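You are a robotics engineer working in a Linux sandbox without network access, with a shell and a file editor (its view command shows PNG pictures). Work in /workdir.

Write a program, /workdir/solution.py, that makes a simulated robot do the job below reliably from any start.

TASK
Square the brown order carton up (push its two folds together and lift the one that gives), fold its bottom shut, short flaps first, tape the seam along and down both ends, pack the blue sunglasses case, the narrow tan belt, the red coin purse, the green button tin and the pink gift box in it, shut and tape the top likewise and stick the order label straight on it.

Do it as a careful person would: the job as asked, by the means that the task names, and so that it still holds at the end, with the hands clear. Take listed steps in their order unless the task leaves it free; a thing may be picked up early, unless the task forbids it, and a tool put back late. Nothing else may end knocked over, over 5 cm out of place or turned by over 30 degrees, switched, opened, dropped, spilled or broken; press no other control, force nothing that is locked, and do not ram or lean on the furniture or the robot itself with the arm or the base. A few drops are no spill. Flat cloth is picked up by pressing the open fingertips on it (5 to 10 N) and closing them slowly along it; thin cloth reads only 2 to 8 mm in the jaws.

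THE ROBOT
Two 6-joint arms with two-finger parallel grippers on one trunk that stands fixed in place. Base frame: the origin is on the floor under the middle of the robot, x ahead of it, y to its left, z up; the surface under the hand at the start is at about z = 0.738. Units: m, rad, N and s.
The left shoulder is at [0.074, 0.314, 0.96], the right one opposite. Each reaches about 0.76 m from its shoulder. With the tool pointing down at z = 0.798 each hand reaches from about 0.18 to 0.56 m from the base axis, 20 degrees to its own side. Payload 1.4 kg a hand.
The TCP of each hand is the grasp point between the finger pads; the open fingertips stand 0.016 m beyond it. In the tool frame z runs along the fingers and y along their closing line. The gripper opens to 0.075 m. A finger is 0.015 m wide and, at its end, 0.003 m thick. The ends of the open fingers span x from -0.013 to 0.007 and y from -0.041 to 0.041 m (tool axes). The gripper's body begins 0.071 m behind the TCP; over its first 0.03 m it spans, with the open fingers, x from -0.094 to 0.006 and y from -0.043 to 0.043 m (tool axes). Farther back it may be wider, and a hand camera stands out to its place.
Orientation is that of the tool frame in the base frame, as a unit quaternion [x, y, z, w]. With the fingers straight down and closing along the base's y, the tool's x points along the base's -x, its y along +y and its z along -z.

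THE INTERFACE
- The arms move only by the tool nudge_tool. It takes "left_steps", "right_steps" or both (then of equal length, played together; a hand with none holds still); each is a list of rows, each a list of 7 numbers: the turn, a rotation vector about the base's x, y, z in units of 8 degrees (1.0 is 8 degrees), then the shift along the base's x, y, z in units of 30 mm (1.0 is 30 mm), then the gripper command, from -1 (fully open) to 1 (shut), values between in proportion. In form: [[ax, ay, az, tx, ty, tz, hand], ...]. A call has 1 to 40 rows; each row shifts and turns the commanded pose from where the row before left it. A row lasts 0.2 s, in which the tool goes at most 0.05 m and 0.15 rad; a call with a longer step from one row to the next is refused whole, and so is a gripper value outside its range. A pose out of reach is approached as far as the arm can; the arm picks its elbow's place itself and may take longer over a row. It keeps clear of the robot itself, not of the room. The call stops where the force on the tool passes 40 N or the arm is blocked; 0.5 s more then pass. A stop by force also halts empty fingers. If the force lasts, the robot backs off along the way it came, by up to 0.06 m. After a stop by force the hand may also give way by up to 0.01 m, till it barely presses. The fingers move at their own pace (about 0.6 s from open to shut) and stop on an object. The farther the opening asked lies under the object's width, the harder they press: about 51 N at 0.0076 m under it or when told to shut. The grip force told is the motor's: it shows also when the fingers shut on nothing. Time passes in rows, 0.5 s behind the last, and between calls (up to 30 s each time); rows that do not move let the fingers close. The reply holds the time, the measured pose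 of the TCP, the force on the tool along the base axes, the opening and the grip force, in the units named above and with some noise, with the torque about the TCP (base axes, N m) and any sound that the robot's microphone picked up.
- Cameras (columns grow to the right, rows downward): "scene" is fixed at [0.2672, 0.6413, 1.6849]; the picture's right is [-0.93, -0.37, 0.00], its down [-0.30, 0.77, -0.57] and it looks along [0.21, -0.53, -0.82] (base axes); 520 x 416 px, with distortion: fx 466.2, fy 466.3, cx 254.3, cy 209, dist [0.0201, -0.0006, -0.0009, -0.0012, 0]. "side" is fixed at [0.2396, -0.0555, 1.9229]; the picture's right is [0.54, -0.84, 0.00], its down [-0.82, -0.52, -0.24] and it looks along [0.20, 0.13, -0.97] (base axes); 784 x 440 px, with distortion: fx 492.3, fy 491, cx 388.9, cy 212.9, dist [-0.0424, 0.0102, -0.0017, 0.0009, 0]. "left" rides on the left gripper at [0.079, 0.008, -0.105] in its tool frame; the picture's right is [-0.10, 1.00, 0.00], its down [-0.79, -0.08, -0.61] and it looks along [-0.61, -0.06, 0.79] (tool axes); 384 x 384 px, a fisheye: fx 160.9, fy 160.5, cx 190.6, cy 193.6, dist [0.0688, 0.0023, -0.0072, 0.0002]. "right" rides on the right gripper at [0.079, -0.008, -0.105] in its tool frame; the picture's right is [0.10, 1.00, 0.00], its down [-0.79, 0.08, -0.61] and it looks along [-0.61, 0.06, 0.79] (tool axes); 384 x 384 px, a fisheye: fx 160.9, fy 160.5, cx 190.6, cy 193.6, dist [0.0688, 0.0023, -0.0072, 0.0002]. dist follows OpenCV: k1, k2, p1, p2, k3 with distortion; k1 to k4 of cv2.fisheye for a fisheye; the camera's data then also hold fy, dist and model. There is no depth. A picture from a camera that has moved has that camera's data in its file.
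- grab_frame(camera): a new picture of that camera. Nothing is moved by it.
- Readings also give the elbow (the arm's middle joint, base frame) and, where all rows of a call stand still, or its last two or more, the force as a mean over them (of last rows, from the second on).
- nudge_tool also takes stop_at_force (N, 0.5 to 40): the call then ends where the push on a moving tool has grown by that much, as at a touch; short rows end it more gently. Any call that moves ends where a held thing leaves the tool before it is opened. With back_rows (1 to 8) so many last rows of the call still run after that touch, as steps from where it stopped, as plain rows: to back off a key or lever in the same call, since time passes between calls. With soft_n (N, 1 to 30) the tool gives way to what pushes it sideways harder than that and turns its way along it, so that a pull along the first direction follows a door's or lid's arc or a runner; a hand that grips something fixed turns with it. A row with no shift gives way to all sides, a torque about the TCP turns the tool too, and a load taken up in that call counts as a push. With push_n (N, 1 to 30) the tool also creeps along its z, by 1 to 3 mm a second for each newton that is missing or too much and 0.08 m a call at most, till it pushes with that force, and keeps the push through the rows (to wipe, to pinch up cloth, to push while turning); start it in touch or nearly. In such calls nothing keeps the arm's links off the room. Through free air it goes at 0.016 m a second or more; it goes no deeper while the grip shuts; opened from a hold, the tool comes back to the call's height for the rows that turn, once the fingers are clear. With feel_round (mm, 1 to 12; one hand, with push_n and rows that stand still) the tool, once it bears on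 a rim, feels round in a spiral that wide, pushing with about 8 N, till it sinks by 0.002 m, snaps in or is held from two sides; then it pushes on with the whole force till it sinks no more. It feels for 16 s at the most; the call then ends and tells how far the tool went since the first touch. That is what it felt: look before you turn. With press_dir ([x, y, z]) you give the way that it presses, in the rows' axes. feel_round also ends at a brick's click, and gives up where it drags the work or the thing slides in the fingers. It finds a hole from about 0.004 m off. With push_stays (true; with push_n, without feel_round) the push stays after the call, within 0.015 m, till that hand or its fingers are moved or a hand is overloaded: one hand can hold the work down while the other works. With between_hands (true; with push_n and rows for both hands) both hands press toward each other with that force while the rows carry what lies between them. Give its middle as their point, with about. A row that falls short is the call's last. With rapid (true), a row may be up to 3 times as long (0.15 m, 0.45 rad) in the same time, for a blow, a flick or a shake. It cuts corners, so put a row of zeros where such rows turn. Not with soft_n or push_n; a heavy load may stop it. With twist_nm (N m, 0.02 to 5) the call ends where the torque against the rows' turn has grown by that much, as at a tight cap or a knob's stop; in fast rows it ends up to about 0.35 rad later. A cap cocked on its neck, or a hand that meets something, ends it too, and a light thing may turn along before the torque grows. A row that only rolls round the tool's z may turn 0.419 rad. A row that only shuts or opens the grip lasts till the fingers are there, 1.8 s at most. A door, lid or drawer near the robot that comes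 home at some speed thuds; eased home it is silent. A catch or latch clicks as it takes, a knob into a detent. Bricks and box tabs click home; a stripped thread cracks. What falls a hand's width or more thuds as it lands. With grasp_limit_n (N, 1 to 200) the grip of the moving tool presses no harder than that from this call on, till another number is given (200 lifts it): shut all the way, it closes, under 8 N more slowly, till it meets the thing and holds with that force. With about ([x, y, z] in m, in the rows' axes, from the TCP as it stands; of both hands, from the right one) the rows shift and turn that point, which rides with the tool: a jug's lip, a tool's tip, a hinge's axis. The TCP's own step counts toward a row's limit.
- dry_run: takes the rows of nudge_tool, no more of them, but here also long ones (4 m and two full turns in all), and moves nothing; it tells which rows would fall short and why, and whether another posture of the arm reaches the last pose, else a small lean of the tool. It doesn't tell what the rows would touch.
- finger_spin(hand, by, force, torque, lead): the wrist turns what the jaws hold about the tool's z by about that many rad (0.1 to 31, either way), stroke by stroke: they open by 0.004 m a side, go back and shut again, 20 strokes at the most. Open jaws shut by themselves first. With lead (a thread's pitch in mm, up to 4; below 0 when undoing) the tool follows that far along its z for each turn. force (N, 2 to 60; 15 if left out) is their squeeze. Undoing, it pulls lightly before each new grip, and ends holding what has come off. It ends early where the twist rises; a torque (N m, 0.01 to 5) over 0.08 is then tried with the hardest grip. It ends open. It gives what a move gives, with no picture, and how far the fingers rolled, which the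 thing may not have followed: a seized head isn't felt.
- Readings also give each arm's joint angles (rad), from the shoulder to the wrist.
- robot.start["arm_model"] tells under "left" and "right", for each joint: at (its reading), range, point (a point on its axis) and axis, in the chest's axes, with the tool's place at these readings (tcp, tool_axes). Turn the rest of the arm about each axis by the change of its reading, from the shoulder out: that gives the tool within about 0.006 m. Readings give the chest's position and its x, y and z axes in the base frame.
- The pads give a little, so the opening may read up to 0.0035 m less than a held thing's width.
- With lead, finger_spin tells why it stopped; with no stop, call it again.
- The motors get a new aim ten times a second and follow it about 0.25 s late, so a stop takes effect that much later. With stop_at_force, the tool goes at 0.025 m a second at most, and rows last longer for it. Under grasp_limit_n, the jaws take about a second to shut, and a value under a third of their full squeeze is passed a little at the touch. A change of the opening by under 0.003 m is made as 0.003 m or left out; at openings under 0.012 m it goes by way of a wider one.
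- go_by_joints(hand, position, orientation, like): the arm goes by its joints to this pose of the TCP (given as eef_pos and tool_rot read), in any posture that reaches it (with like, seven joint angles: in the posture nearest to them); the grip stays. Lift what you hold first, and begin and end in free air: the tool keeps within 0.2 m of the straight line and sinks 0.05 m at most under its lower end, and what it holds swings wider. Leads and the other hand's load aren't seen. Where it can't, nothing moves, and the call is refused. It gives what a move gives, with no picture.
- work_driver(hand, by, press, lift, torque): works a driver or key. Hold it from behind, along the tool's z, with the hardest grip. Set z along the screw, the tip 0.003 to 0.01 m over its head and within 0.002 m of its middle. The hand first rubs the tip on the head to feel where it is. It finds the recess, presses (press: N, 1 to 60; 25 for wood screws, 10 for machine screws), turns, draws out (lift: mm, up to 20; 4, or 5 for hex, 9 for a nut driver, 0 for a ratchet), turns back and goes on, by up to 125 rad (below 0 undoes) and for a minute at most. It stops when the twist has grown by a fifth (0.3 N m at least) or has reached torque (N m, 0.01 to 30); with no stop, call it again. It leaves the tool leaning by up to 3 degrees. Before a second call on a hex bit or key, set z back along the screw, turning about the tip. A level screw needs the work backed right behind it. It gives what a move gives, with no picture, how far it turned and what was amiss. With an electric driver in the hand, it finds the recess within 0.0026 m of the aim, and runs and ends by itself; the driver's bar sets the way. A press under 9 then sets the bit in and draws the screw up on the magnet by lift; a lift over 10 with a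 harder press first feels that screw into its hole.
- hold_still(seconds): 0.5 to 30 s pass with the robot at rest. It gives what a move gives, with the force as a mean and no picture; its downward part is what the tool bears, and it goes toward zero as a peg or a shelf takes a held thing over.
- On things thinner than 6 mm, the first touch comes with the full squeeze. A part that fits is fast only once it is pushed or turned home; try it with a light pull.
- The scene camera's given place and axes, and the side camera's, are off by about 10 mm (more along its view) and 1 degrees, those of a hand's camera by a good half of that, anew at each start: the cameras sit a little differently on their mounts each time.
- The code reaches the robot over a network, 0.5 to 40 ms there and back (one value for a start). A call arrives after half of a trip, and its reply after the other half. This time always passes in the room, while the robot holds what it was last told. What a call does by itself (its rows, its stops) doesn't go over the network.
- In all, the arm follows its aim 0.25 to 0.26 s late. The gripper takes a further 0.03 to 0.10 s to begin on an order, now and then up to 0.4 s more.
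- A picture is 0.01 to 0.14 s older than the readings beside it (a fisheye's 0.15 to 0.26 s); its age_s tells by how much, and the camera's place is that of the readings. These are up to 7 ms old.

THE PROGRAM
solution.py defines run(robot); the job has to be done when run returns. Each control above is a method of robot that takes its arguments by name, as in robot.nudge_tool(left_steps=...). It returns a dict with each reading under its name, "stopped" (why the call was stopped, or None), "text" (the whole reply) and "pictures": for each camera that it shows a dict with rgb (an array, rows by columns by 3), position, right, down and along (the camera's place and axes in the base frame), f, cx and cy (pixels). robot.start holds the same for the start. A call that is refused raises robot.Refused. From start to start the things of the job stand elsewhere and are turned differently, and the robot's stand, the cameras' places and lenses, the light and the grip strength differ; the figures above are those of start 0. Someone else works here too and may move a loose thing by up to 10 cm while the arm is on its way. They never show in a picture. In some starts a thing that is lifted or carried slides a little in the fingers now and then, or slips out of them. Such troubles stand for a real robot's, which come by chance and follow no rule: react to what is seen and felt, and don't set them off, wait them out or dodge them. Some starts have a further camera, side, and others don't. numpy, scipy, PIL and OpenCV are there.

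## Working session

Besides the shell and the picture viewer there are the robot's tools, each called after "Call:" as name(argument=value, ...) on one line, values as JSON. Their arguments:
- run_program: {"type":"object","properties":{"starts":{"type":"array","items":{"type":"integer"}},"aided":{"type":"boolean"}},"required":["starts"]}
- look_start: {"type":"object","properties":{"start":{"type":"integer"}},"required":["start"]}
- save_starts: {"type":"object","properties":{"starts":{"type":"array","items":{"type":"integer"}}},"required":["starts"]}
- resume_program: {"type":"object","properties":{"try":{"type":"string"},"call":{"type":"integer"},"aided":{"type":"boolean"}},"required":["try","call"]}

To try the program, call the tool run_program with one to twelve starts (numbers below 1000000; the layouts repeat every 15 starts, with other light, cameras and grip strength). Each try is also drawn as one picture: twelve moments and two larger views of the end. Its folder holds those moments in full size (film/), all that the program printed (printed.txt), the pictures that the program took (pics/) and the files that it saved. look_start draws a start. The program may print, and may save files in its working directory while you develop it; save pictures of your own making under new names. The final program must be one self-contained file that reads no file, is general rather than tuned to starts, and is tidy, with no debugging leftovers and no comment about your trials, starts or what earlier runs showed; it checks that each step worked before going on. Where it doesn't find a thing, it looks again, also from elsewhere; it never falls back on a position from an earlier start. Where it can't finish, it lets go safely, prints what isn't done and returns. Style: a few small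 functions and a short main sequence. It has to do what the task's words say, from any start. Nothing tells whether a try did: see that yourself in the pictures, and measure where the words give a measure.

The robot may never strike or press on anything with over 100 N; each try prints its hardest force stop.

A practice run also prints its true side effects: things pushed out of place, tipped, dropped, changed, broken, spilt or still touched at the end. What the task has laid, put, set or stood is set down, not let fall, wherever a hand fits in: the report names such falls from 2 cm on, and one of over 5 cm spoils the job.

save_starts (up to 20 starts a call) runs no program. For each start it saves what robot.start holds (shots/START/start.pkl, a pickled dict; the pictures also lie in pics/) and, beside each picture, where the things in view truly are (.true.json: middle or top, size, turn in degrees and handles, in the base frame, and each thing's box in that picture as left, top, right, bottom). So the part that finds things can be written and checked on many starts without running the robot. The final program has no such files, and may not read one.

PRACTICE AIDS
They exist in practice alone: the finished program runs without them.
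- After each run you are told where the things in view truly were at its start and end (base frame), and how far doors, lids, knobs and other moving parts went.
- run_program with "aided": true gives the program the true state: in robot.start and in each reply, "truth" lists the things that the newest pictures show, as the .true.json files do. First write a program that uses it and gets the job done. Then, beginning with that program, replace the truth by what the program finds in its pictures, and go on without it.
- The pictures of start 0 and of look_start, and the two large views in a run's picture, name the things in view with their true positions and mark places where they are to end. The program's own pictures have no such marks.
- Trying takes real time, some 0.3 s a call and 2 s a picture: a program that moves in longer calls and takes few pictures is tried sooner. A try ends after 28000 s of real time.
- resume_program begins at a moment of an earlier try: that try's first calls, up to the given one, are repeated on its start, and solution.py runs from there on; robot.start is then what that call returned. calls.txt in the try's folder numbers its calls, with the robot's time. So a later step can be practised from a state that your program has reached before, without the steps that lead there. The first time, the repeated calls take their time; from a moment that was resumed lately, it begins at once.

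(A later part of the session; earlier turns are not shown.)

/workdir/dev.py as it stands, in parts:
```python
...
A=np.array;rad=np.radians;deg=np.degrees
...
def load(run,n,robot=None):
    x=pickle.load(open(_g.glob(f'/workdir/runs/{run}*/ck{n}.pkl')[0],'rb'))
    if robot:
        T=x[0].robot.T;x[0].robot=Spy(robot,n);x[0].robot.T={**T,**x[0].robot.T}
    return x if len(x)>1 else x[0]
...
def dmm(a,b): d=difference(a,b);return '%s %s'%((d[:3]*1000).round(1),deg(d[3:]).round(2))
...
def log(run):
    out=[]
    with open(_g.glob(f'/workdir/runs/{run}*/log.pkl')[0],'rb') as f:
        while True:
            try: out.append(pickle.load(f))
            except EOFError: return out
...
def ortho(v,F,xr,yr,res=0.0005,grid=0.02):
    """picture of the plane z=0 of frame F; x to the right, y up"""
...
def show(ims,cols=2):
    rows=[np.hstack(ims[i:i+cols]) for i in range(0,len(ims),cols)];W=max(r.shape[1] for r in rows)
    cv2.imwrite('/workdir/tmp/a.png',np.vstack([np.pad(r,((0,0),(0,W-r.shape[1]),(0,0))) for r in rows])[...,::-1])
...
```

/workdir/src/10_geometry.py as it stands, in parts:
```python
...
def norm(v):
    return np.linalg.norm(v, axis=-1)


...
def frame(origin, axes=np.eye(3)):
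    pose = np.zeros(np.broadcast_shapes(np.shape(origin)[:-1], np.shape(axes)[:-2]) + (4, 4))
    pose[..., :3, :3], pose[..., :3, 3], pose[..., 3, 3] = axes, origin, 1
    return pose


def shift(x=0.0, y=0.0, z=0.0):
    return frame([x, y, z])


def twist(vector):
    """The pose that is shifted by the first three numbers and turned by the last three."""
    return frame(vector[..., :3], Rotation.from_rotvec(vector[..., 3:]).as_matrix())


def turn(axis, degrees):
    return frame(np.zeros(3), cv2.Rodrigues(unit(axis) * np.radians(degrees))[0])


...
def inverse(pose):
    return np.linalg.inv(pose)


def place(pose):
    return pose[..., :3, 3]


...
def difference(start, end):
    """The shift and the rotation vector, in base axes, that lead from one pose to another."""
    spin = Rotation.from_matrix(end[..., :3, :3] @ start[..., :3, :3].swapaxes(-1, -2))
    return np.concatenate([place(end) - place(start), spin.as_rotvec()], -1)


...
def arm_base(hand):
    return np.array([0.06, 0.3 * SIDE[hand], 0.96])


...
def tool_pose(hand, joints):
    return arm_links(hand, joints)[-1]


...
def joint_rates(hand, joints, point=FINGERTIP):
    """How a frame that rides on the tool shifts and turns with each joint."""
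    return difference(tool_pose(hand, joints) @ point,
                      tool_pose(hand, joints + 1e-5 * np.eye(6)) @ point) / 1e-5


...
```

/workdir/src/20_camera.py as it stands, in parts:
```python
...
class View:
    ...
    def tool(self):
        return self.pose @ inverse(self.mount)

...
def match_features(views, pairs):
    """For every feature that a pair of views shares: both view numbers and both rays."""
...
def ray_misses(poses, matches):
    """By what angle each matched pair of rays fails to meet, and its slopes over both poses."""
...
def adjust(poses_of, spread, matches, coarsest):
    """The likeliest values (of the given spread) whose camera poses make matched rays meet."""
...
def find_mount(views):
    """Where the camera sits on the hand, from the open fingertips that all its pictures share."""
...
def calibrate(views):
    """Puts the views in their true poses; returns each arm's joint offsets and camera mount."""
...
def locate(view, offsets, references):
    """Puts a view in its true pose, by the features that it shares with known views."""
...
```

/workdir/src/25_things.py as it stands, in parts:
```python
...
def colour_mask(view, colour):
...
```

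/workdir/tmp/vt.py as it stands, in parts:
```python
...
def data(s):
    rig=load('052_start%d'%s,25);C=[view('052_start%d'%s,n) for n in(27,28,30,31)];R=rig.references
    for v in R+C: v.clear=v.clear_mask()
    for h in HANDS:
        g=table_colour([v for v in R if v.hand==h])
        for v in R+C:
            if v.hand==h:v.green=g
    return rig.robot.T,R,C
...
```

Call:
run_program(starts=[25,21,20], aided=true)

```text
start 25: the program ran to its end; ended at 80 s after 73 calls; force stops 0; side effects: none; picture: runs/053_start25/film.png
truly, at the start (base frame, m): brown order carton middle [0.434, 0.142, 0.749], turned -60.0 degrees; blue sunglasses case middle [0.417, 0.552, 0.768], turned 114.0 degrees; brown order carton inside top [0.395, 0.119, 0.835], turned -60.0 degrees; narrow tan belt middle [0.359, 0.475, 0.765], turned 111.0 degrees; red coin purse middle [0.482, 0.62, 0.763], turned 116.0 degrees; green button tin middle [0.322, 0.568, 0.762], turned 131.0 degrees; pink gift box middle [0.517, 0.532, 0.766], turned 105.0 degrees; order label middle [0.477, -0.394, 0.822], turned -98.0 degrees; brown order carton front bottom flap middle [0.353, 0.095, 0.749], turned to 0.0 degrees (shut 90.0, open 0.0); brown order carton left bottom flap middle [0.339, 0.127, 0.756], turned to 0.0 degrees (shut 90.0, open 0.0); brown order carton back bottom flap middle [0.439, -0.052, 0.758], turned to 0.0 degrees (shut 90.0, open 0.0); brown order carton right bottom flap middle [0.46, -0.08, 0.752], turned to -0.0 degrees (shut 90.0, open 0.0); brown order carton left wall middle [0.416, 0.172, 0.756], turned to 2.0 degrees (shut 90.0, open 0.0); brown order carton back wall middle [0.52, -0.004, 0.758], turned to 178.0 degrees (shut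 90.0, open 0.0); red tape gun middle [0.421, -0.249, 0.776], turned 1.0 degrees; cream picking tray middle [0.42, 0.553, 0.753], turned 111.0 degrees
truly, at the end (base frame, m): brown order carton middle [0.434, 0.142, 0.749], turned -60.0 degrees; blue sunglasses case middle [0.417, 0.552, 0.768], turned 114.0 degrees; brown order carton inside top [0.395, 0.119, 0.835], turned -60.0 degrees; narrow tan belt middle [0.359, 0.475, 0.765], turned 111.0 degrees; red coin purse middle [0.482, 0.62, 0.763], turned 116.0 degrees; green button tin middle [0.322, 0.568, 0.762], turned 131.0 degrees; pink gift box middle [0.517, 0.532, 0.766], turned 105.0 degrees; order label middle [0.477, -0.394, 0.822], turned -98.0 degrees; red tape gun middle [0.421, -0.249, 0.776], turned 1.0 degrees; brown order carton left wall middle [0.416, 0.172, 0.756], turned to 2.0 degrees (shut 90.0, open 0.0); brown order carton left bottom flap middle [0.339, 0.127, 0.756], turned to 0.0 degrees (shut 90.0, open 0.0); brown order carton left top flap middle [0.494, 0.218, 0.756], turned to 0.0 degrees (shut 90.0, open 0.0); label feeder middle [0.503, -0.398, 0.784], turned -98.0 degrees; brown order carton front bottom flap middle [0.353, 0.095, 0.749], turned to 0.0 degrees (shut 90.0, open 0.0); brown order carton front top flap middle [0.515, 0.19, 0.749], turned to 0.0 degrees (shut 90.0, open 0.0); brown order carton right bottom flap middle [0.46, -0.08, 0.752], turned to -0.0 degrees (shut 90.0, open 0.0)
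truly, parts that move: brown order carton front bottom flap turns from 90 (shut) to 0 (open) degrees: 0 at the start, 0 to 0 on the way, 0 at the end; brown order carton left bottom flap turns from 90 (shut) to 0 (open) degrees: 0 at the start, 0 to 0 on the way, 0 at the end; brown order carton back bottom flap turns from 90 (shut) to 0 (open) degrees: 0 at the start, 0 to 0 on the way, 0 at the end; brown order carton right bottom flap turns from 90 (shut) to 0 (open) degrees: -0 at the start, -0 to -0 on the way, -0 at the end; brown order carton left wall turns from 90 (shut) to 0 (open) degrees: 2 at the start, 2 to 2 on the way, 2 at the end; brown order carton back wall turns from 90 (shut) to 0 (open) degrees: 178 at the start, 178 to 178 on the way, 178 at the end; brown order carton left top flap turns from 90 (shut) to 0 (open) degrees: 0 at the start, 0 to 0 on the way, 0 at the end; brown order carton front top flap turns from 90 (shut) to 0 (open) degrees: 0 at the start, 0 to 0 on the way, 0 at the end
skip (0.15, 0.55, 1.1)
CK 73

start 21: the program ran to its end; ended at 81 s after 73 calls; force stops 0; side effects: none; picture: runs/053_start21/film.png
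truly, at the start (base frame, m): brown order carton middle [0.425, 0.238, 0.742], turned -64.0 degrees; blue sunglasses case middle [0.5, 0.589, 0.761], turned 24.0 degrees; brown order carton inside top [0.385, 0.218, 0.829], turned -64.0 degrees; narrow tan belt middle [0.423, 0.647, 0.758], turned 21.0 degrees; red coin purse middle [0.568, 0.524, 0.756], turned 26.0 degrees; green button tin middle [0.516, 0.684, 0.756], turned 41.0 degrees; pink gift box middle [0.48, 0.489, 0.759], turned 15.0 degrees; order label middle [0.55, -0.355, 0.815], turned -52.0 degrees; brown order carton back bottom flap middle [0.415, 0.044, 0.752], turned to 0.0 degrees (shut 90.0, open 0.0); brown order carton front bottom flap middle [0.34, 0.197, 0.742], turned to 0.0 degrees (shut 90.0, open 0.0); brown order carton left bottom flap middle [0.329, 0.23, 0.749], turned to 0.0 degrees (shut 90.0, open 0.0); brown order carton back wall middle [0.499, 0.085, 0.752], turned to 178.0 degrees (shut 90.0, open 0.0); brown order carton left wall middle [0.409, 0.269, 0.749], turned to 2.0 degrees (shut 90.0, open 0.0); cream picking tray middle [0.501, 0.587, 0.746], turned 21.0 degrees; brown order carton back top flap middle [0.584, 0.126, 0.752], turned to 0.0 degrees (shut 90.0, open 0.0); brown order carton front top flap middle [0.509, 0.279, 0.742], turned to 0.0 degrees (shut 90.0, open 0.0)
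truly, at the end (base frame, m): brown order carton middle [0.425, 0.238, 0.742], turned -64.0 degrees; blue sunglasses case middle [0.5, 0.589, 0.761], turned 24.0 degrees; brown order carton inside top [0.385, 0.218, 0.829], turned -64.0 degrees; narrow tan belt middle [0.423, 0.647, 0.758], turned 21.0 degrees; red coin purse middle [0.568, 0.524, 0.756], turned 26.0 degrees; green button tin middle [0.516, 0.684, 0.756], turned 41.0 degrees; pink gift box middle [0.48, 0.489, 0.759], turned 15.0 degrees; order label middle [0.55, -0.355, 0.815], turned -52.0 degrees; brown order carton left bottom flap middle [0.329, 0.23, 0.749], turned to 0.0 degrees (shut 90.0, open 0.0); brown order carton left wall middle [0.409, 0.269, 0.749], turned to 2.0 degrees (shut 90.0, open 0.0); brown order carton front bottom flap middle [0.34, 0.197, 0.742], turned to 0.0 degrees (shut 90.0, open 0.0); brown order carton left top flap middle [0.49, 0.309, 0.749], turned to 0.0 degrees (shut 90.0, open 0.0); brown order carton front top flap middle [0.509, 0.279, 0.742], turned to 0.0 degrees (shut 90.0, open 0.0); red tape gun middle [0.505, -0.184, 0.769], turned 6.0 degrees; brown order carton back bottom flap middle [0.415, 0.044, 0.752], turned to 0.0 degrees (shut 90.0, open 0.0); brown order carton back wall middle [0.499, 0.085, 0.752], turned to 178.0 degrees (shut 90.0, open 0.0)
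truly, parts that move: brown order carton back bottom flap turns from 90 (shut) to 0 (open) degrees: 0 at the start, 0 to 0 on the way, 0 at the end; brown order carton front bottom flap turns from 90 (shut) to 0 (open) degrees: 0 at the start, 0 to 0 on the way, 0 at the end; brown order carton left bottom flap turns from 90 (shut) to 0 (open) degrees: 0 at the start, 0 to 0 on the way, 0 at the end; brown order carton back wall turns from 90 (shut) to 0 (open) degrees: 178 at the start, 178 to 178 on the way, 178 at the end; brown order carton left wall turns from 90 (shut) to 0 (open) degrees: 2 at the start, 2 to 2 on the way, 2 at the end; brown order carton back top flap turns from 90 (shut) to 0 (open) degrees: 0 at the start, 0 to 0 on the way, 0 at the end; brown order carton front top flap turns from 90 (shut) to 0 (open) degrees: 0 at the start, 0 to 0 on the way, 0 at the end; brown order carton left top flap turns from 90 (shut) to 0 (open) degrees: 0 at the start, 0 to 0 on the way, 0 at the end
skip (0.15, 0.55, 1.1)
CK 73

start 20: the program ran to its end; ended at 79 s after 73 calls; force stops 0; side effects: none; picture: runs/053_start20/film.png
truly, at the start (base frame, m): brown order carton middle [0.414, 0.082, 0.75], turned -78.0 degrees; blue sunglasses case middle [0.458, 0.41, 0.77], turned 26.0 degrees; brown order carton inside top [0.371, 0.073, 0.837], turned -78.0 degrees; narrow tan belt middle [0.38, 0.467, 0.767], turned 23.0 degrees; red coin purse middle [0.529, 0.347, 0.765], turned 28.0 degrees; green button tin middle [0.473, 0.505, 0.764], turned 43.0 degrees; pink gift box middle [0.441, 0.31, 0.768], turned 17.0 degrees; order label middle [0.483, -0.529, 0.824], turned -102.0 degrees; brown order carton back bottom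 flap middle [0.357, -0.103, 0.76], turned to 0.0 degrees (shut 90.0, open 0.0); brown order carton front bottom flap middle [0.322, 0.064, 0.75], turned to 0.0 degrees (shut 90.0, open 0.0); brown order carton left bottom flap middle [0.319, 0.099, 0.757], turned to 0.0 degrees (shut 90.0, open 0.0); brown order carton back wall middle [0.448, -0.084, 0.76], turned to 178.0 degrees (shut 90.0, open 0.0); brown order carton left wall middle [0.407, 0.117, 0.757], turned to 2.0 degrees (shut 90.0, open 0.0); brown order carton back top flap middle [0.54, -0.065, 0.76], turned to 0.0 degrees (shut 90.0, open 0.0); brown order carton front top flap middle [0.506, 0.101, 0.75], turned to 0.0 degrees (shut 90.0, open 0.0); brown order carton left top flap middle [0.495, 0.135, 0.757], turned to 0.0 degrees (shut 90.0, open 0.0)
truly, at the end (base frame, m): brown order carton middle [0.414, 0.082, 0.75], turned -78.0 degrees; blue sunglasses case middle [0.458, 0.41, 0.77], turned 26.0 degrees; brown order carton inside top [0.371, 0.073, 0.837], turned -78.0 degrees; narrow tan belt middle [0.38, 0.467, 0.767], turned 23.0 degrees; red coin purse middle [0.529, 0.347, 0.765], turned 28.0 degrees; green button tin middle [0.473, 0.505, 0.764], turned 43.0 degrees; pink gift box middle [0.441, 0.31, 0.768], turned 17.0 degrees; order label middle [0.483, -0.529, 0.824], turned -102.0 degrees; red tape gun middle [0.479, -0.354, 0.778], turned 9.0 degrees; brown order carton back bottom flap middle [0.357, -0.103, 0.76], turned to 0.0 degrees (shut 90.0, open 0.0); brown order carton left wall middle [0.407, 0.117, 0.757], turned to 2.0 degrees (shut 90.0, open 0.0); brown order carton left bottom flap middle [0.319, 0.099, 0.757], turned to 0.0 degrees (shut 90.0, open 0.0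); brown order carton back wall middle [0.448, -0.084, 0.76], turned to 178.0 degrees (shut 90.0, open 0.0); brown order carton left top flap middle [0.495, 0.135, 0.757], turned to 0.0 degrees (shut 90.0, open 0.0); cream picking tray middle [0.46, 0.408, 0.755], turned 23.0 degrees; brown order carton front bottom flap middle [0.322, 0.064, 0.75], turned to 0.0 degrees (shut 90.0, open 0.0)
truly, parts that move: brown order carton back bottom flap turns from 90 (shut) to 0 (open) degrees: 0 at the start, 0 to 0 on the way, 0 at the end; brown order carton front bottom flap turns from 90 (shut) to 0 (open) degrees: 0 at the start, 0 to 0 on the way, 0 at the end; brown order carton left bottom flap turns from 90 (shut) to 0 (open) degrees: 0 at the start, 0 to 0 on the way, 0 at the end; brown order carton back wall turns from 90 (shut) to 0 (open) degrees: 178 at the start, 178 to 178 on the way, 178 at the end; brown order carton left wall turns from 90 (shut) to 0 (open) degrees: 2 at the start, 2 to 2 on the way, 2 at the end; brown order carton back top flap turns from 90 (shut) to 0 (open) degrees: 0 at the start, 0 to 0 on the way, 0 at the end; brown order carton front top flap turns from 90 (shut) to 0 (open) degrees: 0 at the start, 0 to 0 on the way, 0 at the end; brown order carton left top flap turns from 90 (shut) to 0 (open) degrees: 0 at the start, 0 to 0 on the way, 0 at the end
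skip (0.15, 0.55, 1.1)
CK 73
```

```bash
cd /workdir; cat > tmp/cal.py <<'E'
from vt import *
def cal2(views,matches,seat,sj=[.03]*6,sb=(1e-6,1e-6),sm=(.0005,.008),gain=1e-6,sag=1e-6,play=1):
    own = {hand: [v for v in views if v.hand == hand] for hand in HANDS}
    pivot = frame(TIP_CORNERS.mean(0));Q={h:A([v.joints for v in own[h]]) for h in HANDS}
    G={h:A([joint_rates(h,q,shift(-.03,0,-.1))[:,2]/[1,.3,.25,.12,.06,.02] for q in Q[h]]) for h in HANDS}
    def unpack(values):
        for hand, rows in zip(HANDS, values.reshape(2, -1, 6)):
            mount = pivot @ twist(rows[1]) @ inverse(pivot) @ seat[hand]
            joints = Q[hand] + rows[0] + rows[5:]+rows[3]*(Q[hand]-Q[hand].mean(0))-rows[4]*G[hand]
            yield rows[0], mount, frame(arm_base(hand))@twist(rows[2])@frame(-arm_base(hand))@tool_pose(hand, joints) @ mount
    spread = np.tile(np.r_[sj, [sm[0]] * 3, [sm[1]] * 3,[sb[0]]*3,[sb[1]]*2,1e-6,[gain]*6,[sag]*6,np.tile(JOINT_PLAY*play, len(own[LEFT]))], 2)
    po=lambda v: np.vstack([poses for _, _, poses in unpack(v)])
    values, support = adjust(po,spread, matches, 0.06)
    miss=ray_misses(po(values),matches)[0]
    return values.reshape(2,-1,6),np.log1p((miss/.002)**2).sum()/4,((values/spread).reshape(2,-1,6)**2).sum(2).sum(0),po(values)
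if __name__=='__main__':
  for s in map(int,sys.argv[1:]):
    rig,V,W=load('053_start%d'%s,73)
    seat={h:find_mount([v for v in V if v.hand==h]) for h in HANDS};print([dmm(V[i].mount,seat[h]) for i,h in enumerate(HANDS)])
    J=[.008]+[.03]*5
    for nm,vs,opts in(('quick8',W,[{}]),('settled8',V[:16],[{}]),('all',V,[{},dict(sj=J,sb=(.01,1e-6)),dict(sj=J,sb=(.01,.01)),dict(sj=J,sb=(.01,1e-6),gain=.01),dict(sj=J,sb=(.01,1e-6),sag=.01),dict(sj=J,sb=(.01,1e-6),sm=(.005,.02))])):
        vs=sorted(vs,key=lambda v:v.hand);m=match_features(vs,itertools.combinations(range(len(vs)),2))
        for o in opts:
            v,c,p,P=cal2(vs,m,seat,**o);k=[1000]*3+[57.3]*3
            ex=(v[:,3]*100) if 'gain' in o else deg(v[:,4]) if 'sag' in o else v[:,1]*k if 'sm' in o else v[:,2,3:5]*57.3
            print(s,nm,list(o)[2:],'data %.0f'%c,'pr %.0f play %.0f'%(p[:5].sum(),p[5:].sum()),deg(v[:,0]).round(1).ravel(),(v[0,2,:3]*1000).round(),ex.round(1).ravel(),flush=True)
E
./py tmp/cal.py 25 20 > tmp/o0 2>&1 & ./py tmp/cal.py 21 > tmp/o1 2>&1; wait; cat tmp/o0 tmp/o1
```

```text
['[0.9 1.8 3.3] [-0.  0. -0.]', '[-6.2  1.9  4.9] [ 0. -0. -0.]']
25 quick8 [] data 2055 pr 23 play 21 [ 2.9  0.  -0.6 -2.8  0.4 -0.8 -2.5  1.1  0.5  1.8 -0.8 -4.7] [-0.  0. -0.] [ 0.  0.  0. -0.]
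25 settled8 [] data 1944 pr 20 play 6 [ 2.5 -0.2 -0.5 -2.3  0.6 -0.8 -2.6  0.8  0.6  2.3 -0.6 -4.7] [-0.  0. -0.] [ 0.  0. -0.  0.]
25 all [] data 10568 pr 24 play 15 [ 2.7  0.1 -0.5 -2.6  0.5 -0.7 -2.7  0.8  0.3  2.7 -0.5 -4.9] [-0. -0.  0.] [ 0. -0. -0.  0.]
25 all [] data 10562 pr 24 play 14 [ 0.1  0.1 -0.3 -2.8  0.5 -0.8 -0.2  0.6  0.2  2.9 -0.6 -4.9] [-14.  -1.   2.] [ 0. -0. -0.  0.]
25 all [] data 10561 pr 23 play 13 [ 0.1  0.1 -0.3 -2.8  0.5 -0.7 -0.2  0.6  0.2  2.9 -0.7 -4.9] [-14.  -1.   2.] [ 0.1  0.  -0.2  0.1]
25 all ['gain'] data 10557 pr 25 play 10 [ 0.1  0.1 -0.1 -2.7  0.6 -0.8 -0.2  0.7  0.2  3.  -0.6 -4.9] [-14.  -1.   2.] [ 0.3  0.3  0.6 -0.2 -0.5  0.  -0.1 -0.  -0.  -0.3 -0.4 -0.1]
25 all ['sag'] data 10558 pr 25 play 10 [ 0.1  0.1 -0.2 -2.9  0.5 -0.8 -0.2  0.5  0.2  2.6 -0.6 -4.9] [-14.  -2.   2.] [0.  0.  0.1 0.1 0.4 0.  0.  0.1 0.2 0.4 0.3 0. ]
25 all ['sm'] data 10560 pr 18 play 11 [ 0.1 -0.2  0.2 -3.   0.5 -0.5 -0.2  0.4  0.6  2.7 -0.7 -3.7] [-14.  -2.   2.] [-0.9  0.6 -2.7 -0.3  0.1  0.2 -0.7 -1.5 -1.8  0.4  0.8 -1.6]
['[2.  2.8 5.3] [-0.  0.  0.]', '[-1.2  3.9 -1.8] [-0.  0.  0.]']
20 quick8 [] data 1950 pr 24 play 12 [ 2.3 -0.3  0.5 -0.2  2.9 -5.9 -0.2  0.8  0.6  2.8  1.6  0.9] [-0. -0. -0.] [ 0.  0.  0. -0.]
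20 settled8 [] data 1906 pr 24 play 4 [ 2.2  0.2  0.2 -0.2  3.  -5.9 -0.7  0.6  0.8  2.9  1.8  0.9] [-0. -0. -0.] [ 0.  0. -0. -0.]
20 all [] data 10428 pr 27 play 16 [ 2.3  0.2 -0.3  0.4  3.  -6.1 -0.6  0.6  0.3  3.6  1.9  0.9] [-0. -0.  0.] [-0.  0.  0. -0.]
20 all [] data 10427 pr 31 play 16 [ 0.7  0.2 -0.4  0.5  2.9 -6.2  0.6  0.4  0.4  3.7  1.9  0.7] [-8. -3. -0.] [-0.  0.  0. -0.]
20 all [] data 10425 pr 32 play 15 [ 0.7  0.2 -0.5  0.5  3.  -6.3  0.6  0.4  0.4  3.6  2.   0.7] [-8. -3. -0.] [-0.2  0.1  0.2 -0. ]
20 all ['gain'] data 10424 pr 31 play 12 [ 0.6  0.2 -0.1  0.4  2.9 -6.2  0.5  0.2  0.7  3.7  1.9  0.7] [-8. -3. -0.] [-0.   0.4 -0.1 -0.4 -0.6  0.   0.2  0.4  0.1 -0.5 -0.5 -0.1]
20 all ['sag'] data 10424 pr 31 play 11 [ 0.7 -0.1 -0.1  0.1  2.8 -6.2  0.5  0.1  0.5  3.2  1.8  0.7] [-8. -3. -1.] [0.  0.3 0.  0.3 0.4 0.1 0.  0.3 0.2 0.3 0.3 0.1]
20 all ['sm'] data 10426 pr 25 play 13 [ 0.7  0.3 -0.4  0.3  2.9 -4.6  0.6  0.4  0.5  3.6  1.9  0.6] [-8. -3. -0.] [ 0.4  2.6 -2.3 -0.3  0.3  1.9 -0.  -0.2 -1.9  0.4 -0.7  0.3]
['[0.3 4.1 8.9] [0. 0. 0.]', '[-14.1   5.3  18.8] [-0. -0.  0.]']
21 quick8 [] data 2623 pr 14 play 17 [-2.1  0.2 -0.9  0.9 -0.8  0.7  1.8 -0.8 -1.  -4.6 -0.5  0.7] [0. 0. 0.] [ 0. -0. -0.  0.]
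21 settled8 [] data 2447 pr 13 play 9 [-2.4  0.2 -0.7  1.5 -1.   0.6  1.7 -0.9 -1.1 -3.9 -0.3  0.8] [0. 0. 0.] [-0. -0. -0.  0.]
21 all [] data 14118 pr 19 play 22 [-2.6  0.6 -0.7  1.2 -0.9  0.4  2.  -0.3 -0.4 -5.2 -0.4  1. ] [0. 0. 0.] [ 0. -0. -0.  0.]
21 all [] data 14114 pr 18 play 23 [-0.4  0.7 -0.6  1.  -0.8  0.3 -0.  -0.2 -0.6 -5.1 -0.3  1. ] [11.  2.  0.] [ 0. -0. -0.  0.]
21 all [] data 14110 pr 19 play 16 [-0.4  0.8 -0.5  1.1 -0.8  0.4 -0.  -0.5 -0.6 -5.1 -0.5  1.1] [12.  2.  0.] [ 0.1 -0.3 -0.   0.4]
21 all ['gain'] data 14111 pr 19 play 17 [-0.4  0.7 -0.5  1.  -0.8  0.3 -0.1 -0.2 -0.5 -5.1 -0.4  1. ] [11.  2.  0.] [ 0.1  0.1  0.3 -0.1 -0.2 -0.1  0.1  0.3  0.4 -0.4 -0.6  0.1]
21 all ['sag'] data 14111 pr 19 play 17 [-0.4  0.6 -0.7  0.9 -0.9  0.4 -0.1 -0.3 -0.5 -5.3 -0.5  1. ] [11.  2.  0.] [ 0.   0.1  0.2  0.1  0.1  0.1  0.   0.1  0.1  0.2  0.5 -0. ]
21 all ['sm'] data 14115 pr 15 play 20 [-0.4  0.6 -0.3  0.9 -0.9  0.3 -0.  -0.3 -0.4 -5.2 -0.4  0.8] [12.  1.  1.] [-0.5  0.7 -2.1 -0.9 -0.2 -0.2 -0.2  0.6 -1.   0.1 -0.2  0.3]
```

```bash
cd /workdir; cat > tmp/t.py <<'E'
from cal import *
for s in map(int,sys.argv[1:]):
  for sel in (range(8),[0,1,2,3,4,5,6,7,9,11,15,17]):
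    rig,V,W=load('053_start%d'%s,73)
    R=[V[2*i+k] for i in sel for k in(0,1)];off,m=calibrate(R);e=[]
    for v in V:
        v=copy.copy(v);v.mount=m[v.hand];locate(v,off[v.hand],[r for r in R if r.n!=v.n]);d=difference(tool_pose(v.hand,v.joints+off[v.hand])@FINGERTIP,v.tool@FINGERTIP);e.append([norm(d[:3])*1000,deg(norm(d[3:]))*10])
    e=A(e).round().astype(int);print(s,len(R),'mm',''.join(map(str,e[:,0])),'deg/10',' '.join(map(str,e[:,1])))
E
./py tmp/t.py 25 20 > tmp/o0 2>&1 & ./py tmp/t.py 21 > tmp/o1 2>&1; wait; cat tmp/o0 tmp/o1
```

```text
25 16 mm 22111121121112101011222210022204120020 deg/10 4 4 2 1 1 3 3 4 2 3 3 1 3 4 2 0 4 0 4 5 2 3 2 4 2 0 2 2 4 2 3 6 1 5 0 0 3 0
25 24 mm 22111121111112101221221212023312220020 deg/10 3 4 2 0 1 1 4 4 2 3 4 2 2 4 3 0 3 4 3 4 3 3 2 4 2 3 2 2 3 2 2 4 2 4 0 0 4 0
20 16 mm 11120210111111111122132332122121030011 deg/10 2 3 2 5 3 5 4 1 3 3 2 3 2 1 2 2 3 7 4 8 2 5 4 7 5 3 3 3 2 2 3 1 0 6 0 0 2 3
20 24 mm 01120211111211111132132321121211020011 deg/10 1 2 2 3 3 5 4 2 2 2 3 4 2 1 2 2 3 5 5 6 2 5 4 6 5 3 3 3 2 2 3 1 0 5 0 0 2 3
21 16 mm 22211201222023122242132212222212120012 deg/10 6 4 5 2 3 2 5 7 4 4 4 4 3 5 2 4 9 4 7 5 3 3 4 6 3 4 4 5 3 5 2 4 3 2 0 0 1 5
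21 24 mm 11211211222022121232242311122201120013 deg/10 4 3 4 4 3 3 5 6 3 5 4 4 2 4 1 6 7 4 5 4 2 5 2 5 2 3 4 4 3 4 1 2 3 2 0 0 1 6
```

```bash
cd /workdir; cat > tmp/t.py <<'E'
from vt import *
PAL=dict(table=(0,90,60),card=(200,170,90),white=(255,255,255),dark=(40,40,120),red=(255,0,0),amber=(255,160,0),tan=(150,80,0),green=(0,255,0),blue=(0,0,255),pink=(255,0,255))
def paint(v,cs):
    w=copy.copy(v);w.rgb=np.full_like(v.rgb,110)
    for c in cs: w.rgb[colour_mask(v,c)>0]=PAL[c]
    w.rgb[v.clear==0]=0;return w
if __name__=='__main__':
  ims=[];ims2=[]
  for s in S:
    T,R,C=data(s);F=lambda k:frame(T[k]['centre'])@turn(Z,T[k]['yaw'])
    ims.append(ortho(paint(C[0],'pink tan green blue red'.split()),F('cream picking tray')@shift(z=.015),(-.125,.1249),(-.15,.15),.00125,0))
    ims2.append(ortho(paint(C[1],'dark table white card amber red'.split()),F('red tape gun')@turn(Z,-90),(-.07,.2799),(-.2,.22),.00175,0))
  show(ims+[ims[0]*0]+ims2,6)
E
./py tmp/t.py; cp tmp/t.py tmp/paint.py
```

```text
(no output)
```

View /workdir/tmp/a.png

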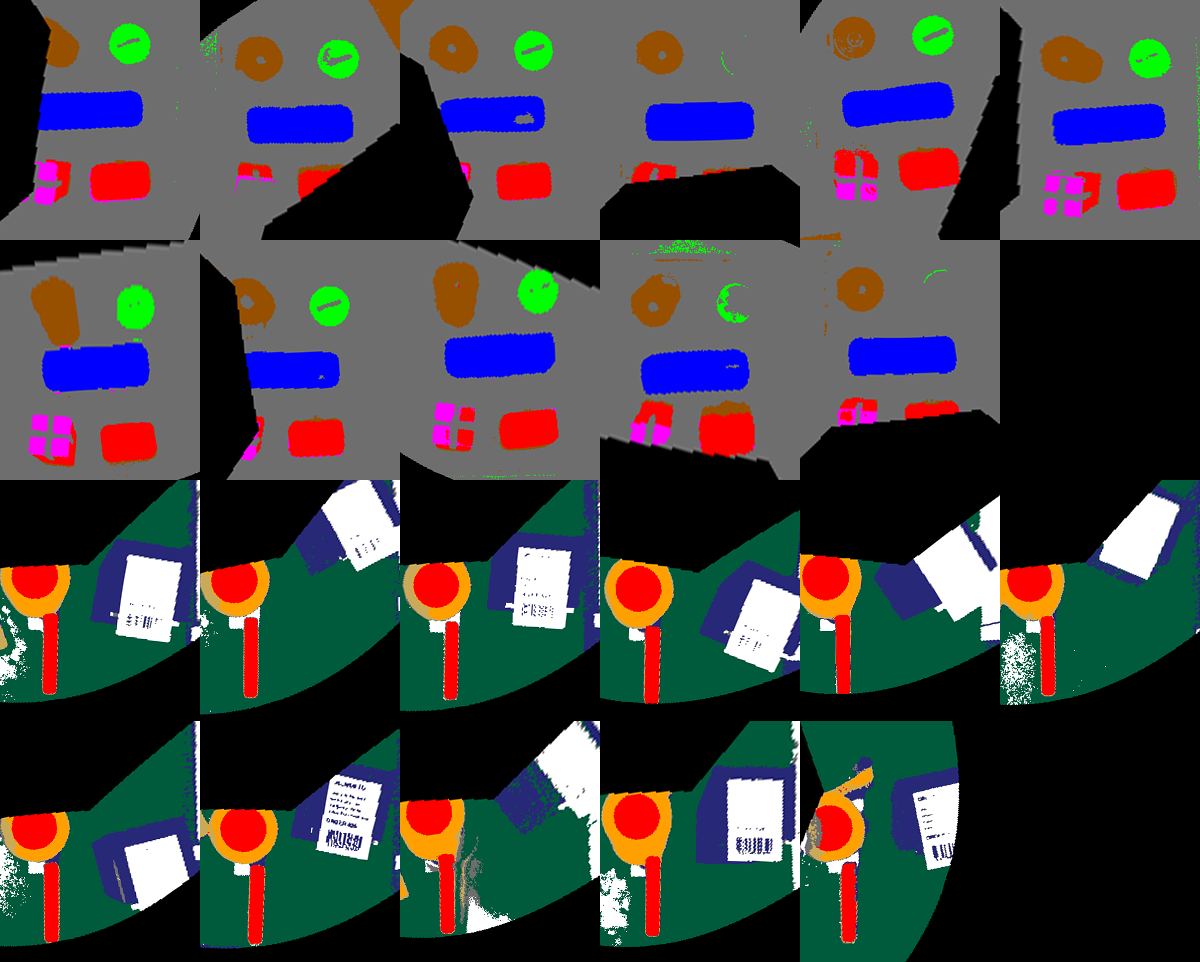

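```bash
cd /workdir; cat > tmp/t.py <<'E'
from dev import *
for r,n in(('017',36),('027_start19',52),('027_start34',50)):
    x=load(r,n);print(r,type(x))
    for l in log(r):
        c=l['truth'].get('brown order carton',{});w=l['truth'].get('left wall',{})
        if r!='027_start34':print(l['n'],place(l['pose'][LEFT]),place(l['pose'][RIGHT]),c.get('centre'),c.get('yaw'),w.get('now'),A(l['r']['left_wrist_force']).round(),A(l['r']['right_wrist_force']).round(),'Rz %.0f'%(1000*(place(l['felt'][RIGHT]@FINGERTIP)[2]-.739)))
E
./py tmp/t.py 2>&1 | cut -c1-170; grep -h "slide(" runs/027_start19/*.py runs/027*/solution* 2>/dev/null | head
```

```text
017 <class 'tuple'>
33 [0.457 0.148 0.805] [ 0.461 -0.178  0.805] [0.461, 0.072, 0.741] -89.0 2.0 [-3.  1.  0.] [-4. -0.  0.] Rz 51
34 [0.458 0.149 0.759] [ 0.461 -0.179  0.759] [0.461, 0.072, 0.743] -89.0 2.0 [-1. -1.  7.] [ 3. -0. 11.] Rz 8
35 [0.408 0.206 0.76 ] [ 0.408 -0.122  0.76 ] [0.415, 0.121, 0.742] -90.0 2.0 [ 3. -2.  7.] [ 3. -0. 11.] Rz 9
36 [0.407 0.205 0.815] [ 0.407 -0.121  0.815] [0.415, 0.121, 0.741] -90.0 2.0 [ 0.  0. -0.] [ 0.  0. -1.] Rz 58
37 [0.411 0.266 0.756] [ 0.411 -0.191  0.761] [0.415, 0.121, 0.741] -90.0 2.0 [-1. -0.  0.] [-0.  0.  2.] Rz 8
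38 [0.41  0.244 0.76 ] [ 0.411 -0.17   0.765] [0.415, 0.121, 0.741] -90.0 2.0 [-1.  6.  2.] [-1. -6.  3.] Rz 12
39 [0.41  0.241 0.761] [ 0.411 -0.168  0.797] [0.415, 0.118, 0.741] -90.0 2.0 [ 2.  1. -1.] [ 0.  0. -1.] Rz 42
40 [0.409 0.231 0.768] [ 0.411 -0.157  0.803] [0.415, 0.118, 0.741] -90.0 2.0 [-2.  0.  0.] [-2. -1. -1.] Rz 50
41 [0.412 0.259 0.752] [ 0.411 -0.186  0.758] [0.415, 0.118, 0.741] -90.0 2.0 [ 0. -1.  1.] [-2.  0.  0.] Rz 6
42 [0.411 0.263 0.756] [ 0.411 -0.194  0.764] [0.415, 0.118, 0.741] -90.0 2.0 [-2. -1.  1.] [-1.  1.  1.] Rz 11
43 [0.41  0.241 0.76 ] [ 0.411 -0.173  0.768] [0.415, 0.115, 0.741] -90.0 2.0 [ 0. -0. -1.] [ 1.  0. -1.] Rz 14
44 [0.41  0.238 0.761] [ 0.411 -0.171  0.8  ] [0.415, 0.115, 0.741] -90.0 2.0 [ 1.  1. -1.] [ 1. -1. -1.] Rz 44
45 [0.409 0.228 0.768] [ 0.411 -0.16   0.806] [0.415, 0.114, 0.741] -90.0 2.0 [-0. -1. -0.] [ 1.  0. -2.] Rz 51
46 [0.412 0.256 0.752] [ 0.411 -0.189  0.761] [0.415, 0.115, 0.741] -90.0 2.0 [-0. -1.  0.] [-2.  0.  1.] Rz 8
47 [0.411 0.26  0.756] [ 0.411 -0.197  0.758] [0.415, 0.115, 0.741] -90.0 2.0 [-0. -1.  0.] [-1. -0.  3.] Rz 8
48 [0.41  0.238 0.76 ] [ 0.411 -0.176  0.762] [0.415, 0.116, 0.741] -90.0 2.0 [2. 5. 4.] [-1. -6.  2.] Rz 8
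49 [0.41  0.235 0.761] [ 0.411 -0.174  0.794] [0.415, 0.116, 0.748] -90.0 2.0 [-1.  3.  2.] [ 0. -3. -1.] Rz 35
50 [0.409 0.225 0.768] [ 0.411 -0.163  0.8  ] [0.416, 0.116, 0.749] -90.0 2.1 [1. 9. 2.] [ 0. -8. -0.] Rz 36
51 [0.408 0.213 0.776] [ 0.41  -0.151  0.808] [0.416, 0.116, 0.749] -90.0 2.1 [-1. 13.  0.] [ -2. -14.   0.] Rz 37
52 [0.408 0.213 0.776] [ 0.41  -0.151  0.808] [0.416, 0.116, 0.749] -90.0 2.1 [-2. 13.  4.] [ -0. -13.   0.] Rz 37
53 [0.406 0.2   0.787] [ 0.409 -0.137  0.819] [0.417, 0.139, 0.741] -91.0 2.0 [-1.  0.  1.] [ 0.  0. -0.] Rz 64
54 [0.412 0.253 0.752] [ 0.411 -0.192  0.755] [0.417, 0.143, 0.741] -91.0 2.0 [ 2. -2.  3.] [-3.  1.  3.] Rz 4
55 [0.414 0.285 0.758] [ 0.41  -0.167  0.763] [0.417, 0.143, 0.741] -91.0 2.0 [ 1. -1.  0.] [-1.  0.  0.] Rz 10
56 [0.413 0.261 0.76 ] [ 0.411 -0.145  0.767] [0.417, 0.143, 0.741] -91.0 2.0 [-2.  4.  3.] [-1. -4.  3.] Rz 12
57 [0.413 0.258 0.761] [ 0.411 -0.142  0.798] [0.417, 0.139, 0.741] -91.0 2.0 [1. 1. 0.] [ 0. -0. -1.] Rz 41
58 [0.412 0.245 0.767] [ 0.412 -0.13   0.804] [0.417, 0.139, 0.741] -91.0 2.0 [-0.  0.  0.] [ 3. -0. -0.] Rz 49
59 [0.415 0.279 0.754] [ 0.409 -0.163  0.76 ] [0.417, 0.14, 0.743] -91.0 2.0 [-0.  0.  0.] [-0.  0.  1.] Rz 8
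60 [0.414 0.285 0.759] [ 0.41  -0.172  0.762] [0.417, 0.14, 0.741] -91.0 2.0 [ 0. -1.  1.] [-1.  1.  1.] Rz 10
61 [0.413 0.262 0.763] [ 0.41  -0.151  0.767] [0.417, 0.14, 0.741] -91.0 2.0 [ 2.  1. -1.] [-2. -1.  0.] Rz 13
62 [0.413 0.26  0.764] [ 0.41  -0.149  0.798] [0.417, 0.14, 0.741] -91.0 2.0 [ 0.  1. -0.] [ 0.  0. -1.] Rz 42
63 [0.412 0.249 0.771] [ 0.41  -0.138  0.804] [0.417, 0.14, 0.741] -91.0 2.0 [ 1. -1. -1.] [-1.  0.  0.] Rz 52
64 [0.415 0.278 0.755] [ 0.41  -0.167  0.759] [0.417, 0.14, 0.741] -91.0 2.0 [ 3.  1. -1.] [ 1.  0. -1.] Rz 8
65 [0.414 0.276 0.758] [ 0.41  -0.172  0.762] [0.417, 0.14, 0.741] -91.0 2.0 [-0.  0.  1.] [0. 0. 1.] Rz 10
66 [0.415 0.25  0.757] [ 0.41  -0.151  0.767] [0.417, 0.132, 0.741] -91.0 2.0 [-2.  1.  1.] [0. 0. 0.] Rz 14
67 [0.415 0.247 0.758] [ 0.41  -0.149  0.798] [0.417, 0.129, 0.741] -91.0 2.0 [1. 1. 1.] [-0. -1. -0.] Rz 43
68 [0.415 0.233 0.759] [ 0.41  -0.138  0.804] [0.417, 0.112, 0.741] -91.0 2.0 [ 1.  0. -1.] [-0.  0. -1.] Rz 50
69 [0.414 0.271 0.757] [ 0.41  -0.167  0.759] [0.417, 0.112, 0.745] -91.0 2.0 [ 2.  1. -1.] [-0.  0.  1.] Rz 7
70 [0.415 0.248 0.758] [ 0.411 -0.191  0.759] [0.417, 0.11, 0.741] -91.0 2.0 [-1. -0.  1.] [-0.  0.  0.] Rz 5
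71 [0.416 0.222 0.758] [ 0.413 -0.166  0.759] [0.417, 0.114, 0.741] -90.0 2.0 [1. 3. 2.] [-2. -5. -0.] Rz 5
72 [0.416 0.219 0.758] [ 0.414 -0.163  0.789] [0.417, 0.113, 0.748] -91.0 2.0 [-2.  4. -0.] [ 0. -3. -2.] Rz 31
73 [0.417 0.204 0.76 ] [ 0.416 -0.147  0.791] [0.417, 0.113, 0.749] -91.0 2.0 [-2. 10. -0.] [ 2. -9. -0.] Rz 33
74 [0.418 0.187 0.763] [ 0.419 -0.128  0.794] [0.417, 0.113, 0.749] -91.0 2.1 [ 1. 14.  1.] [  1. -13.   1.] Rz 34
75 [0.412 0.203 0.774] [ 0.412 -0.146  0.806] [0.415, 0.112, 0.75] -91.0 2.1 [-1. 12.  0.] [  2. -14.   1.] Rz 35
76 [0.411 0.187 0.784] [ 0.412 -0.13   0.816] [0.416, 0.113, 0.75] -91.0 2.2 [ 2. 21.  2.] [  2. -20.   1.] Rz 37
77 [0.409 0.173 0.796] [ 0.411 -0.116  0.827] [0.416, 0.112, 0.741] -91.0 13.1 [ 2. 26.  2.] [  0. -26.   3.] Rz 39
78 [0.414 0.243 0.757] [ 0.409 -0.188  0.759] [0.417, 0.113, 0.741] -91.0 2.0 [ 0. -0.  1.] [-0. -0. -1.] Rz 5
79 [0.419 0.258 0.757] [ 0.41  -0.19   0.759] [0.417, 0.113, 0.741] -91.0 2.0 [-0.  0.  0.] [-1.  1.  1.] Rz 5
80 [0.417 0.235 0.761] [ 0.413 -0.165  0.759] [0.418, 0.116, 0.741] -91.0 2.0 [3. 7. 5.] [-1. -4. -0.] Rz 5
81 [0.417 0.233 0.762] [ 0.413 -0.162  0.789] [0.417, 0.116, 0.749] -91.0 2.2 [0. 7. 2.] [ 1. -4. -2.] Rz 32
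82 [0.416 0.223 0.769] [ 0.416 -0.146  0.791] [0.417, 0.115, 0.748] -91.0 3.8 [-1. 11.  4.] [-3. -9.  1.] Rz 33
83 [0.414 0.211 0.777] [ 0.419 -0.127  0.794] [0.418, 0.144, 0.741] -91.0 2.0 [ 0.  0. -0.] [ 1.  0. -1.] Rz 37
84 [0.419 0.251 0.753] [ 0.408 -0.187  0.759] [0.419, 0.147, 0.741] -91.0 2.0 [ 2. -2.  4.] [ 1.  1. -0.] Rz 4
85 [0.42  0.288 0.758] [ 0.411 -0.159  0.759] [0.419, 0.148, 0.741] -91.0 2.0 [0. 0. 1.] [-2. -0.  2.] Rz 6
86 [0.418 0.264 0.76 ] [ 0.413 -0.135  0.761] [0.419, 0.15, 0.741] -91.0 2.0 [1. 5. 6.] [-0. -4.  0.] Rz 6
87 [0.418 0.261 0.761] [ 0.414 -0.132  0.792] [0.418, 0.149, 0.749] -91.0 2.1 [0. 6. 4.] [ 1. -2. -2.] Rz 32
88 [0.417 0.248 0.766] [ 0.416 -0.117  0.796] [0.419, 0.149, 0.749] -91.0 2.1 [ 3. 11.  8.] [ 2. -8. -1.] Rz 35
89 [0.415 0.233 0.773] [ 0.418 -0.1    0.802] [0.419, 0.168, 0.741] -91.0 2.0 [ 0. -0.  1.] [-1. -1.  0.] Rz 45
90 [0.42  0.283 0.755] [ 0.409 -0.156  0.757] [0.419, 0.176, 0.741] -91.0 2.0 [ 3. -3.  6.] [ 1.  1. -1.] Rz 3
027_start19 <class 'dev.Rig'>
1 [0.28 0.52 0.98] [ 0.28 -0.52  0.98] None None None [0. 2. 0.] [ 0. -1.  1.] Rz 229
4 [0.43 0.5  0.93] [ 0.43 -0.5   0.93] [0.511, 0.155, 0.738] -95.0 2.0 [-1. -1.  1.] [-2.  1.  0.] Rz 179
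7 [0.42 0.38 0.91] [ 0.42 -0.38  0.91] None None 2.0 [ 0. -2.  1.] [-1.  1.  1.] Rz 161
10 [0.3  0.3  1.05] [ 0.3  -0.3   1.05] [0.511, 0.155, 0.738] -95.0 2.0 [1. 0. 0.] [ 0. -1. -0.] Rz 302
13 [0.44 0.28 0.92] [ 0.44 -0.28  0.92] None None 2.0 [-0.  1. -1.] [ 0. -0.  2.] Rz 170
16 [0.4  0.17 0.9 ] [ 0.4  -0.17  0.9 ] [0.511, 0.155, 0.738] -95.0 2.0 [1. 1. 2.] [ 2. -0. -0.] Rz 148
19 [0.42 0.15 1.02] [ 0.42 -0.15  1.02] None None 2.0 [1. 0. 1.] [1. 1. 1.] Rz 274
22 [0.36 0.25 0.98] [ 0.36 -0.25  0.98] None None 2.0 [-0.  2. -1.] [-1. -2. -1.] Rz 231
26 [0.511 0.236 0.871] [ 0.485 -0.089  0.871] None None 2.0 [-1.  0. -0.] [-4. -1. -1.] Rz 118
27 [0.511 0.236 0.781] [ 0.485 -0.089  0.781] None None 2.0 [0. 0. 0.] [1. 0. 0.] Rz 30
28 [0.508 0.237 0.755] [ 0.482 -0.091  0.755] None None 2.0 [-2.  0.  8.] [ 2.  2. 12.] Rz 7
29 [0.392 0.196 0.758] [ 0.392 -0.133  0.757] None None 2.0 [4. 2. 8.] [ 3.  2. 12.] Rz 9
30 [0.392 0.196 0.758] [ 0.395 -0.131  0.831] None None 2.0 [2. 2. 3.] [-0.  0. -1.] Rz 76
31 [0.395 0.195 0.831] [ 0.395 -0.131  0.831] None None 2.0 [-1.  1. -1.] [1. 1. 0.] Rz 76
33 [0.404 0.265 0.751] [ 0.413 -0.183  0.753] None None 2.0 [ 0. -1.  1.] [0. 1. 1.] Rz 1
34 [0.404 0.244 0.752] [ 0.414 -0.162  0.752] None None 2.0 [-1.  6.  4.] [-1. -3.  2.] Rz -1
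35 [0.402 0.244 0.75 ] [ 0.416 -0.153  0.753] None None 2.0 [-2.  4.  5.] [ 0. -5.  3.] Rz -1
36 [0.401 0.242 0.751] [ 0.416 -0.15   0.782] None None 2.0 [1. 7. 6.] [ 1. -5. -0.] Rz 25
37 [0.398 0.231 0.758] [ 0.419 -0.131  0.784] None None 2.0 [-1. 11.  4.] [  0. -10.  -0.] Rz 27
38 [0.397 0.225 0.761] [ 0.42  -0.121  0.786] None None 2.0 [-3. 12.  3.] [  0. -13.   1.] Rz 29
39 [0.396 0.22  0.765] [ 0.421 -0.111  0.788] None None 2.0 [ 0. 19.  7.] [  1. -16.   0.] Rz 28
40 [0.394 0.215 0.769] [ 0.422 -0.102  0.791] None None 11.6 [-1. 18.  6.] [  2. -17.   2.] Rz 28
41 [0.402 0.236 0.758] [ 0.416 -0.14   0.806] None None 16.7 [0. 8. 2.] [ 0. -7.  0.] Rz 49
42 [0.402 0.238 0.757] [ 0.415 -0.121  0.844] None None 33.3 [-1.  6.  2.] [ 0. -4. -1.] Rz 89
43 [0.403 0.241 0.755] [ 0.414 -0.094  0.875] None None 49.6 [-0.  4.  0.] [-3. -5.  1.] Rz 124
44 [0.403 0.241 0.757] [ 0.413 -0.057  0.899] None None 64.5 [ 0.  4. -1.] [-2. -7.  5.] Rz 148
45 [0.404 0.215 0.76 ] [ 0.413 -0.054  0.911] None None 76.9 [-1.  4. -1.] [-3. -5.  3.] Rz 161
46 [0.405 0.183 0.763] [ 0.412 -0.055  0.915] None None 95.8 [-1.  2. -0.] [2. 1. 1.] Rz 160
47 [0.406 0.142 0.761] [ 0.412 -0.061  0.91 ] None None 109.0 [ 0.  0. -1.] [3. 1. 1.] Rz 155
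48 [0.407 0.103 0.76 ] [ 0.412 -0.061  0.893] None None 124.7 [ 0.  1. -0.] [-3. -2. -1.] Rz 140
49 [0.407 0.078 0.76 ] [ 0.412 -0.062  0.876] None None 135.0 [-0.  4. -3.] [ 1. -2.  6.] Rz 125
51 [0.407 0.078 0.76 ] [ 0.412 -0.122  0.948] None None 87.2 [-0.  0.  0.] [ 0.  1. -2.] Rz 192
53 [0.407 0.118 0.78 ] [ 0.412 -0.202  0.948] None None 85.3 [-0.  0. -2.] [2. 0. 1.] Rz 193
54 [0.41  0.119 0.888] [ 0.406 -0.236  0.888] None None 70.3 [ 1. -1. -2.] [ 0. -1.  2.] Rz 145
55 [0.41  0.099 0.855] [ 0.406 -0.216  0.855] None None 59.4 [-0. -1.  2.] [-0. -1.  3.] Rz 123
56 [0.407 0.08  0.856] [ 0.404 -0.197  0.856] None None 55.6 [-2. 15.  4.] [  1. -11.   5.] Rz 118
57 [0.406 0.08  0.876] [ 0.404 -0.197  0.876] None None 64.5 [ 1.  9. -2.] [ 1. -8. -1.] Rz 130
58 [0.419 0.158 0.875] [ 0.419 -0.118  0.875] None None 66.6 [0. 6. 1.] [-2. -8.  2.] Rz 133
59 [0.428 0.158 0.908] [ 0.428 -0.118  0.908] None None 67.1 [ 2.  7. -1.] [ 0. -6. -1.] Rz 161
60 [0.436 0.158 0.931] [ 0.436 -0.118  0.931] None None 71.5 [-1. -1. -1.] [-0.  0. -2.] Rz 181
027_start34 <class 'dev.Rig'>
    slide(rig,shift(.40,.235,rig.table));square(rig);save(rig);stand(rig)
    slide(rig,shift(.40,.235,rig.table));square(rig);save(rig);stand(rig)
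    slide(rig,shift(.40,.235,rig.table));square(rig);save(rig);stand(rig)
```

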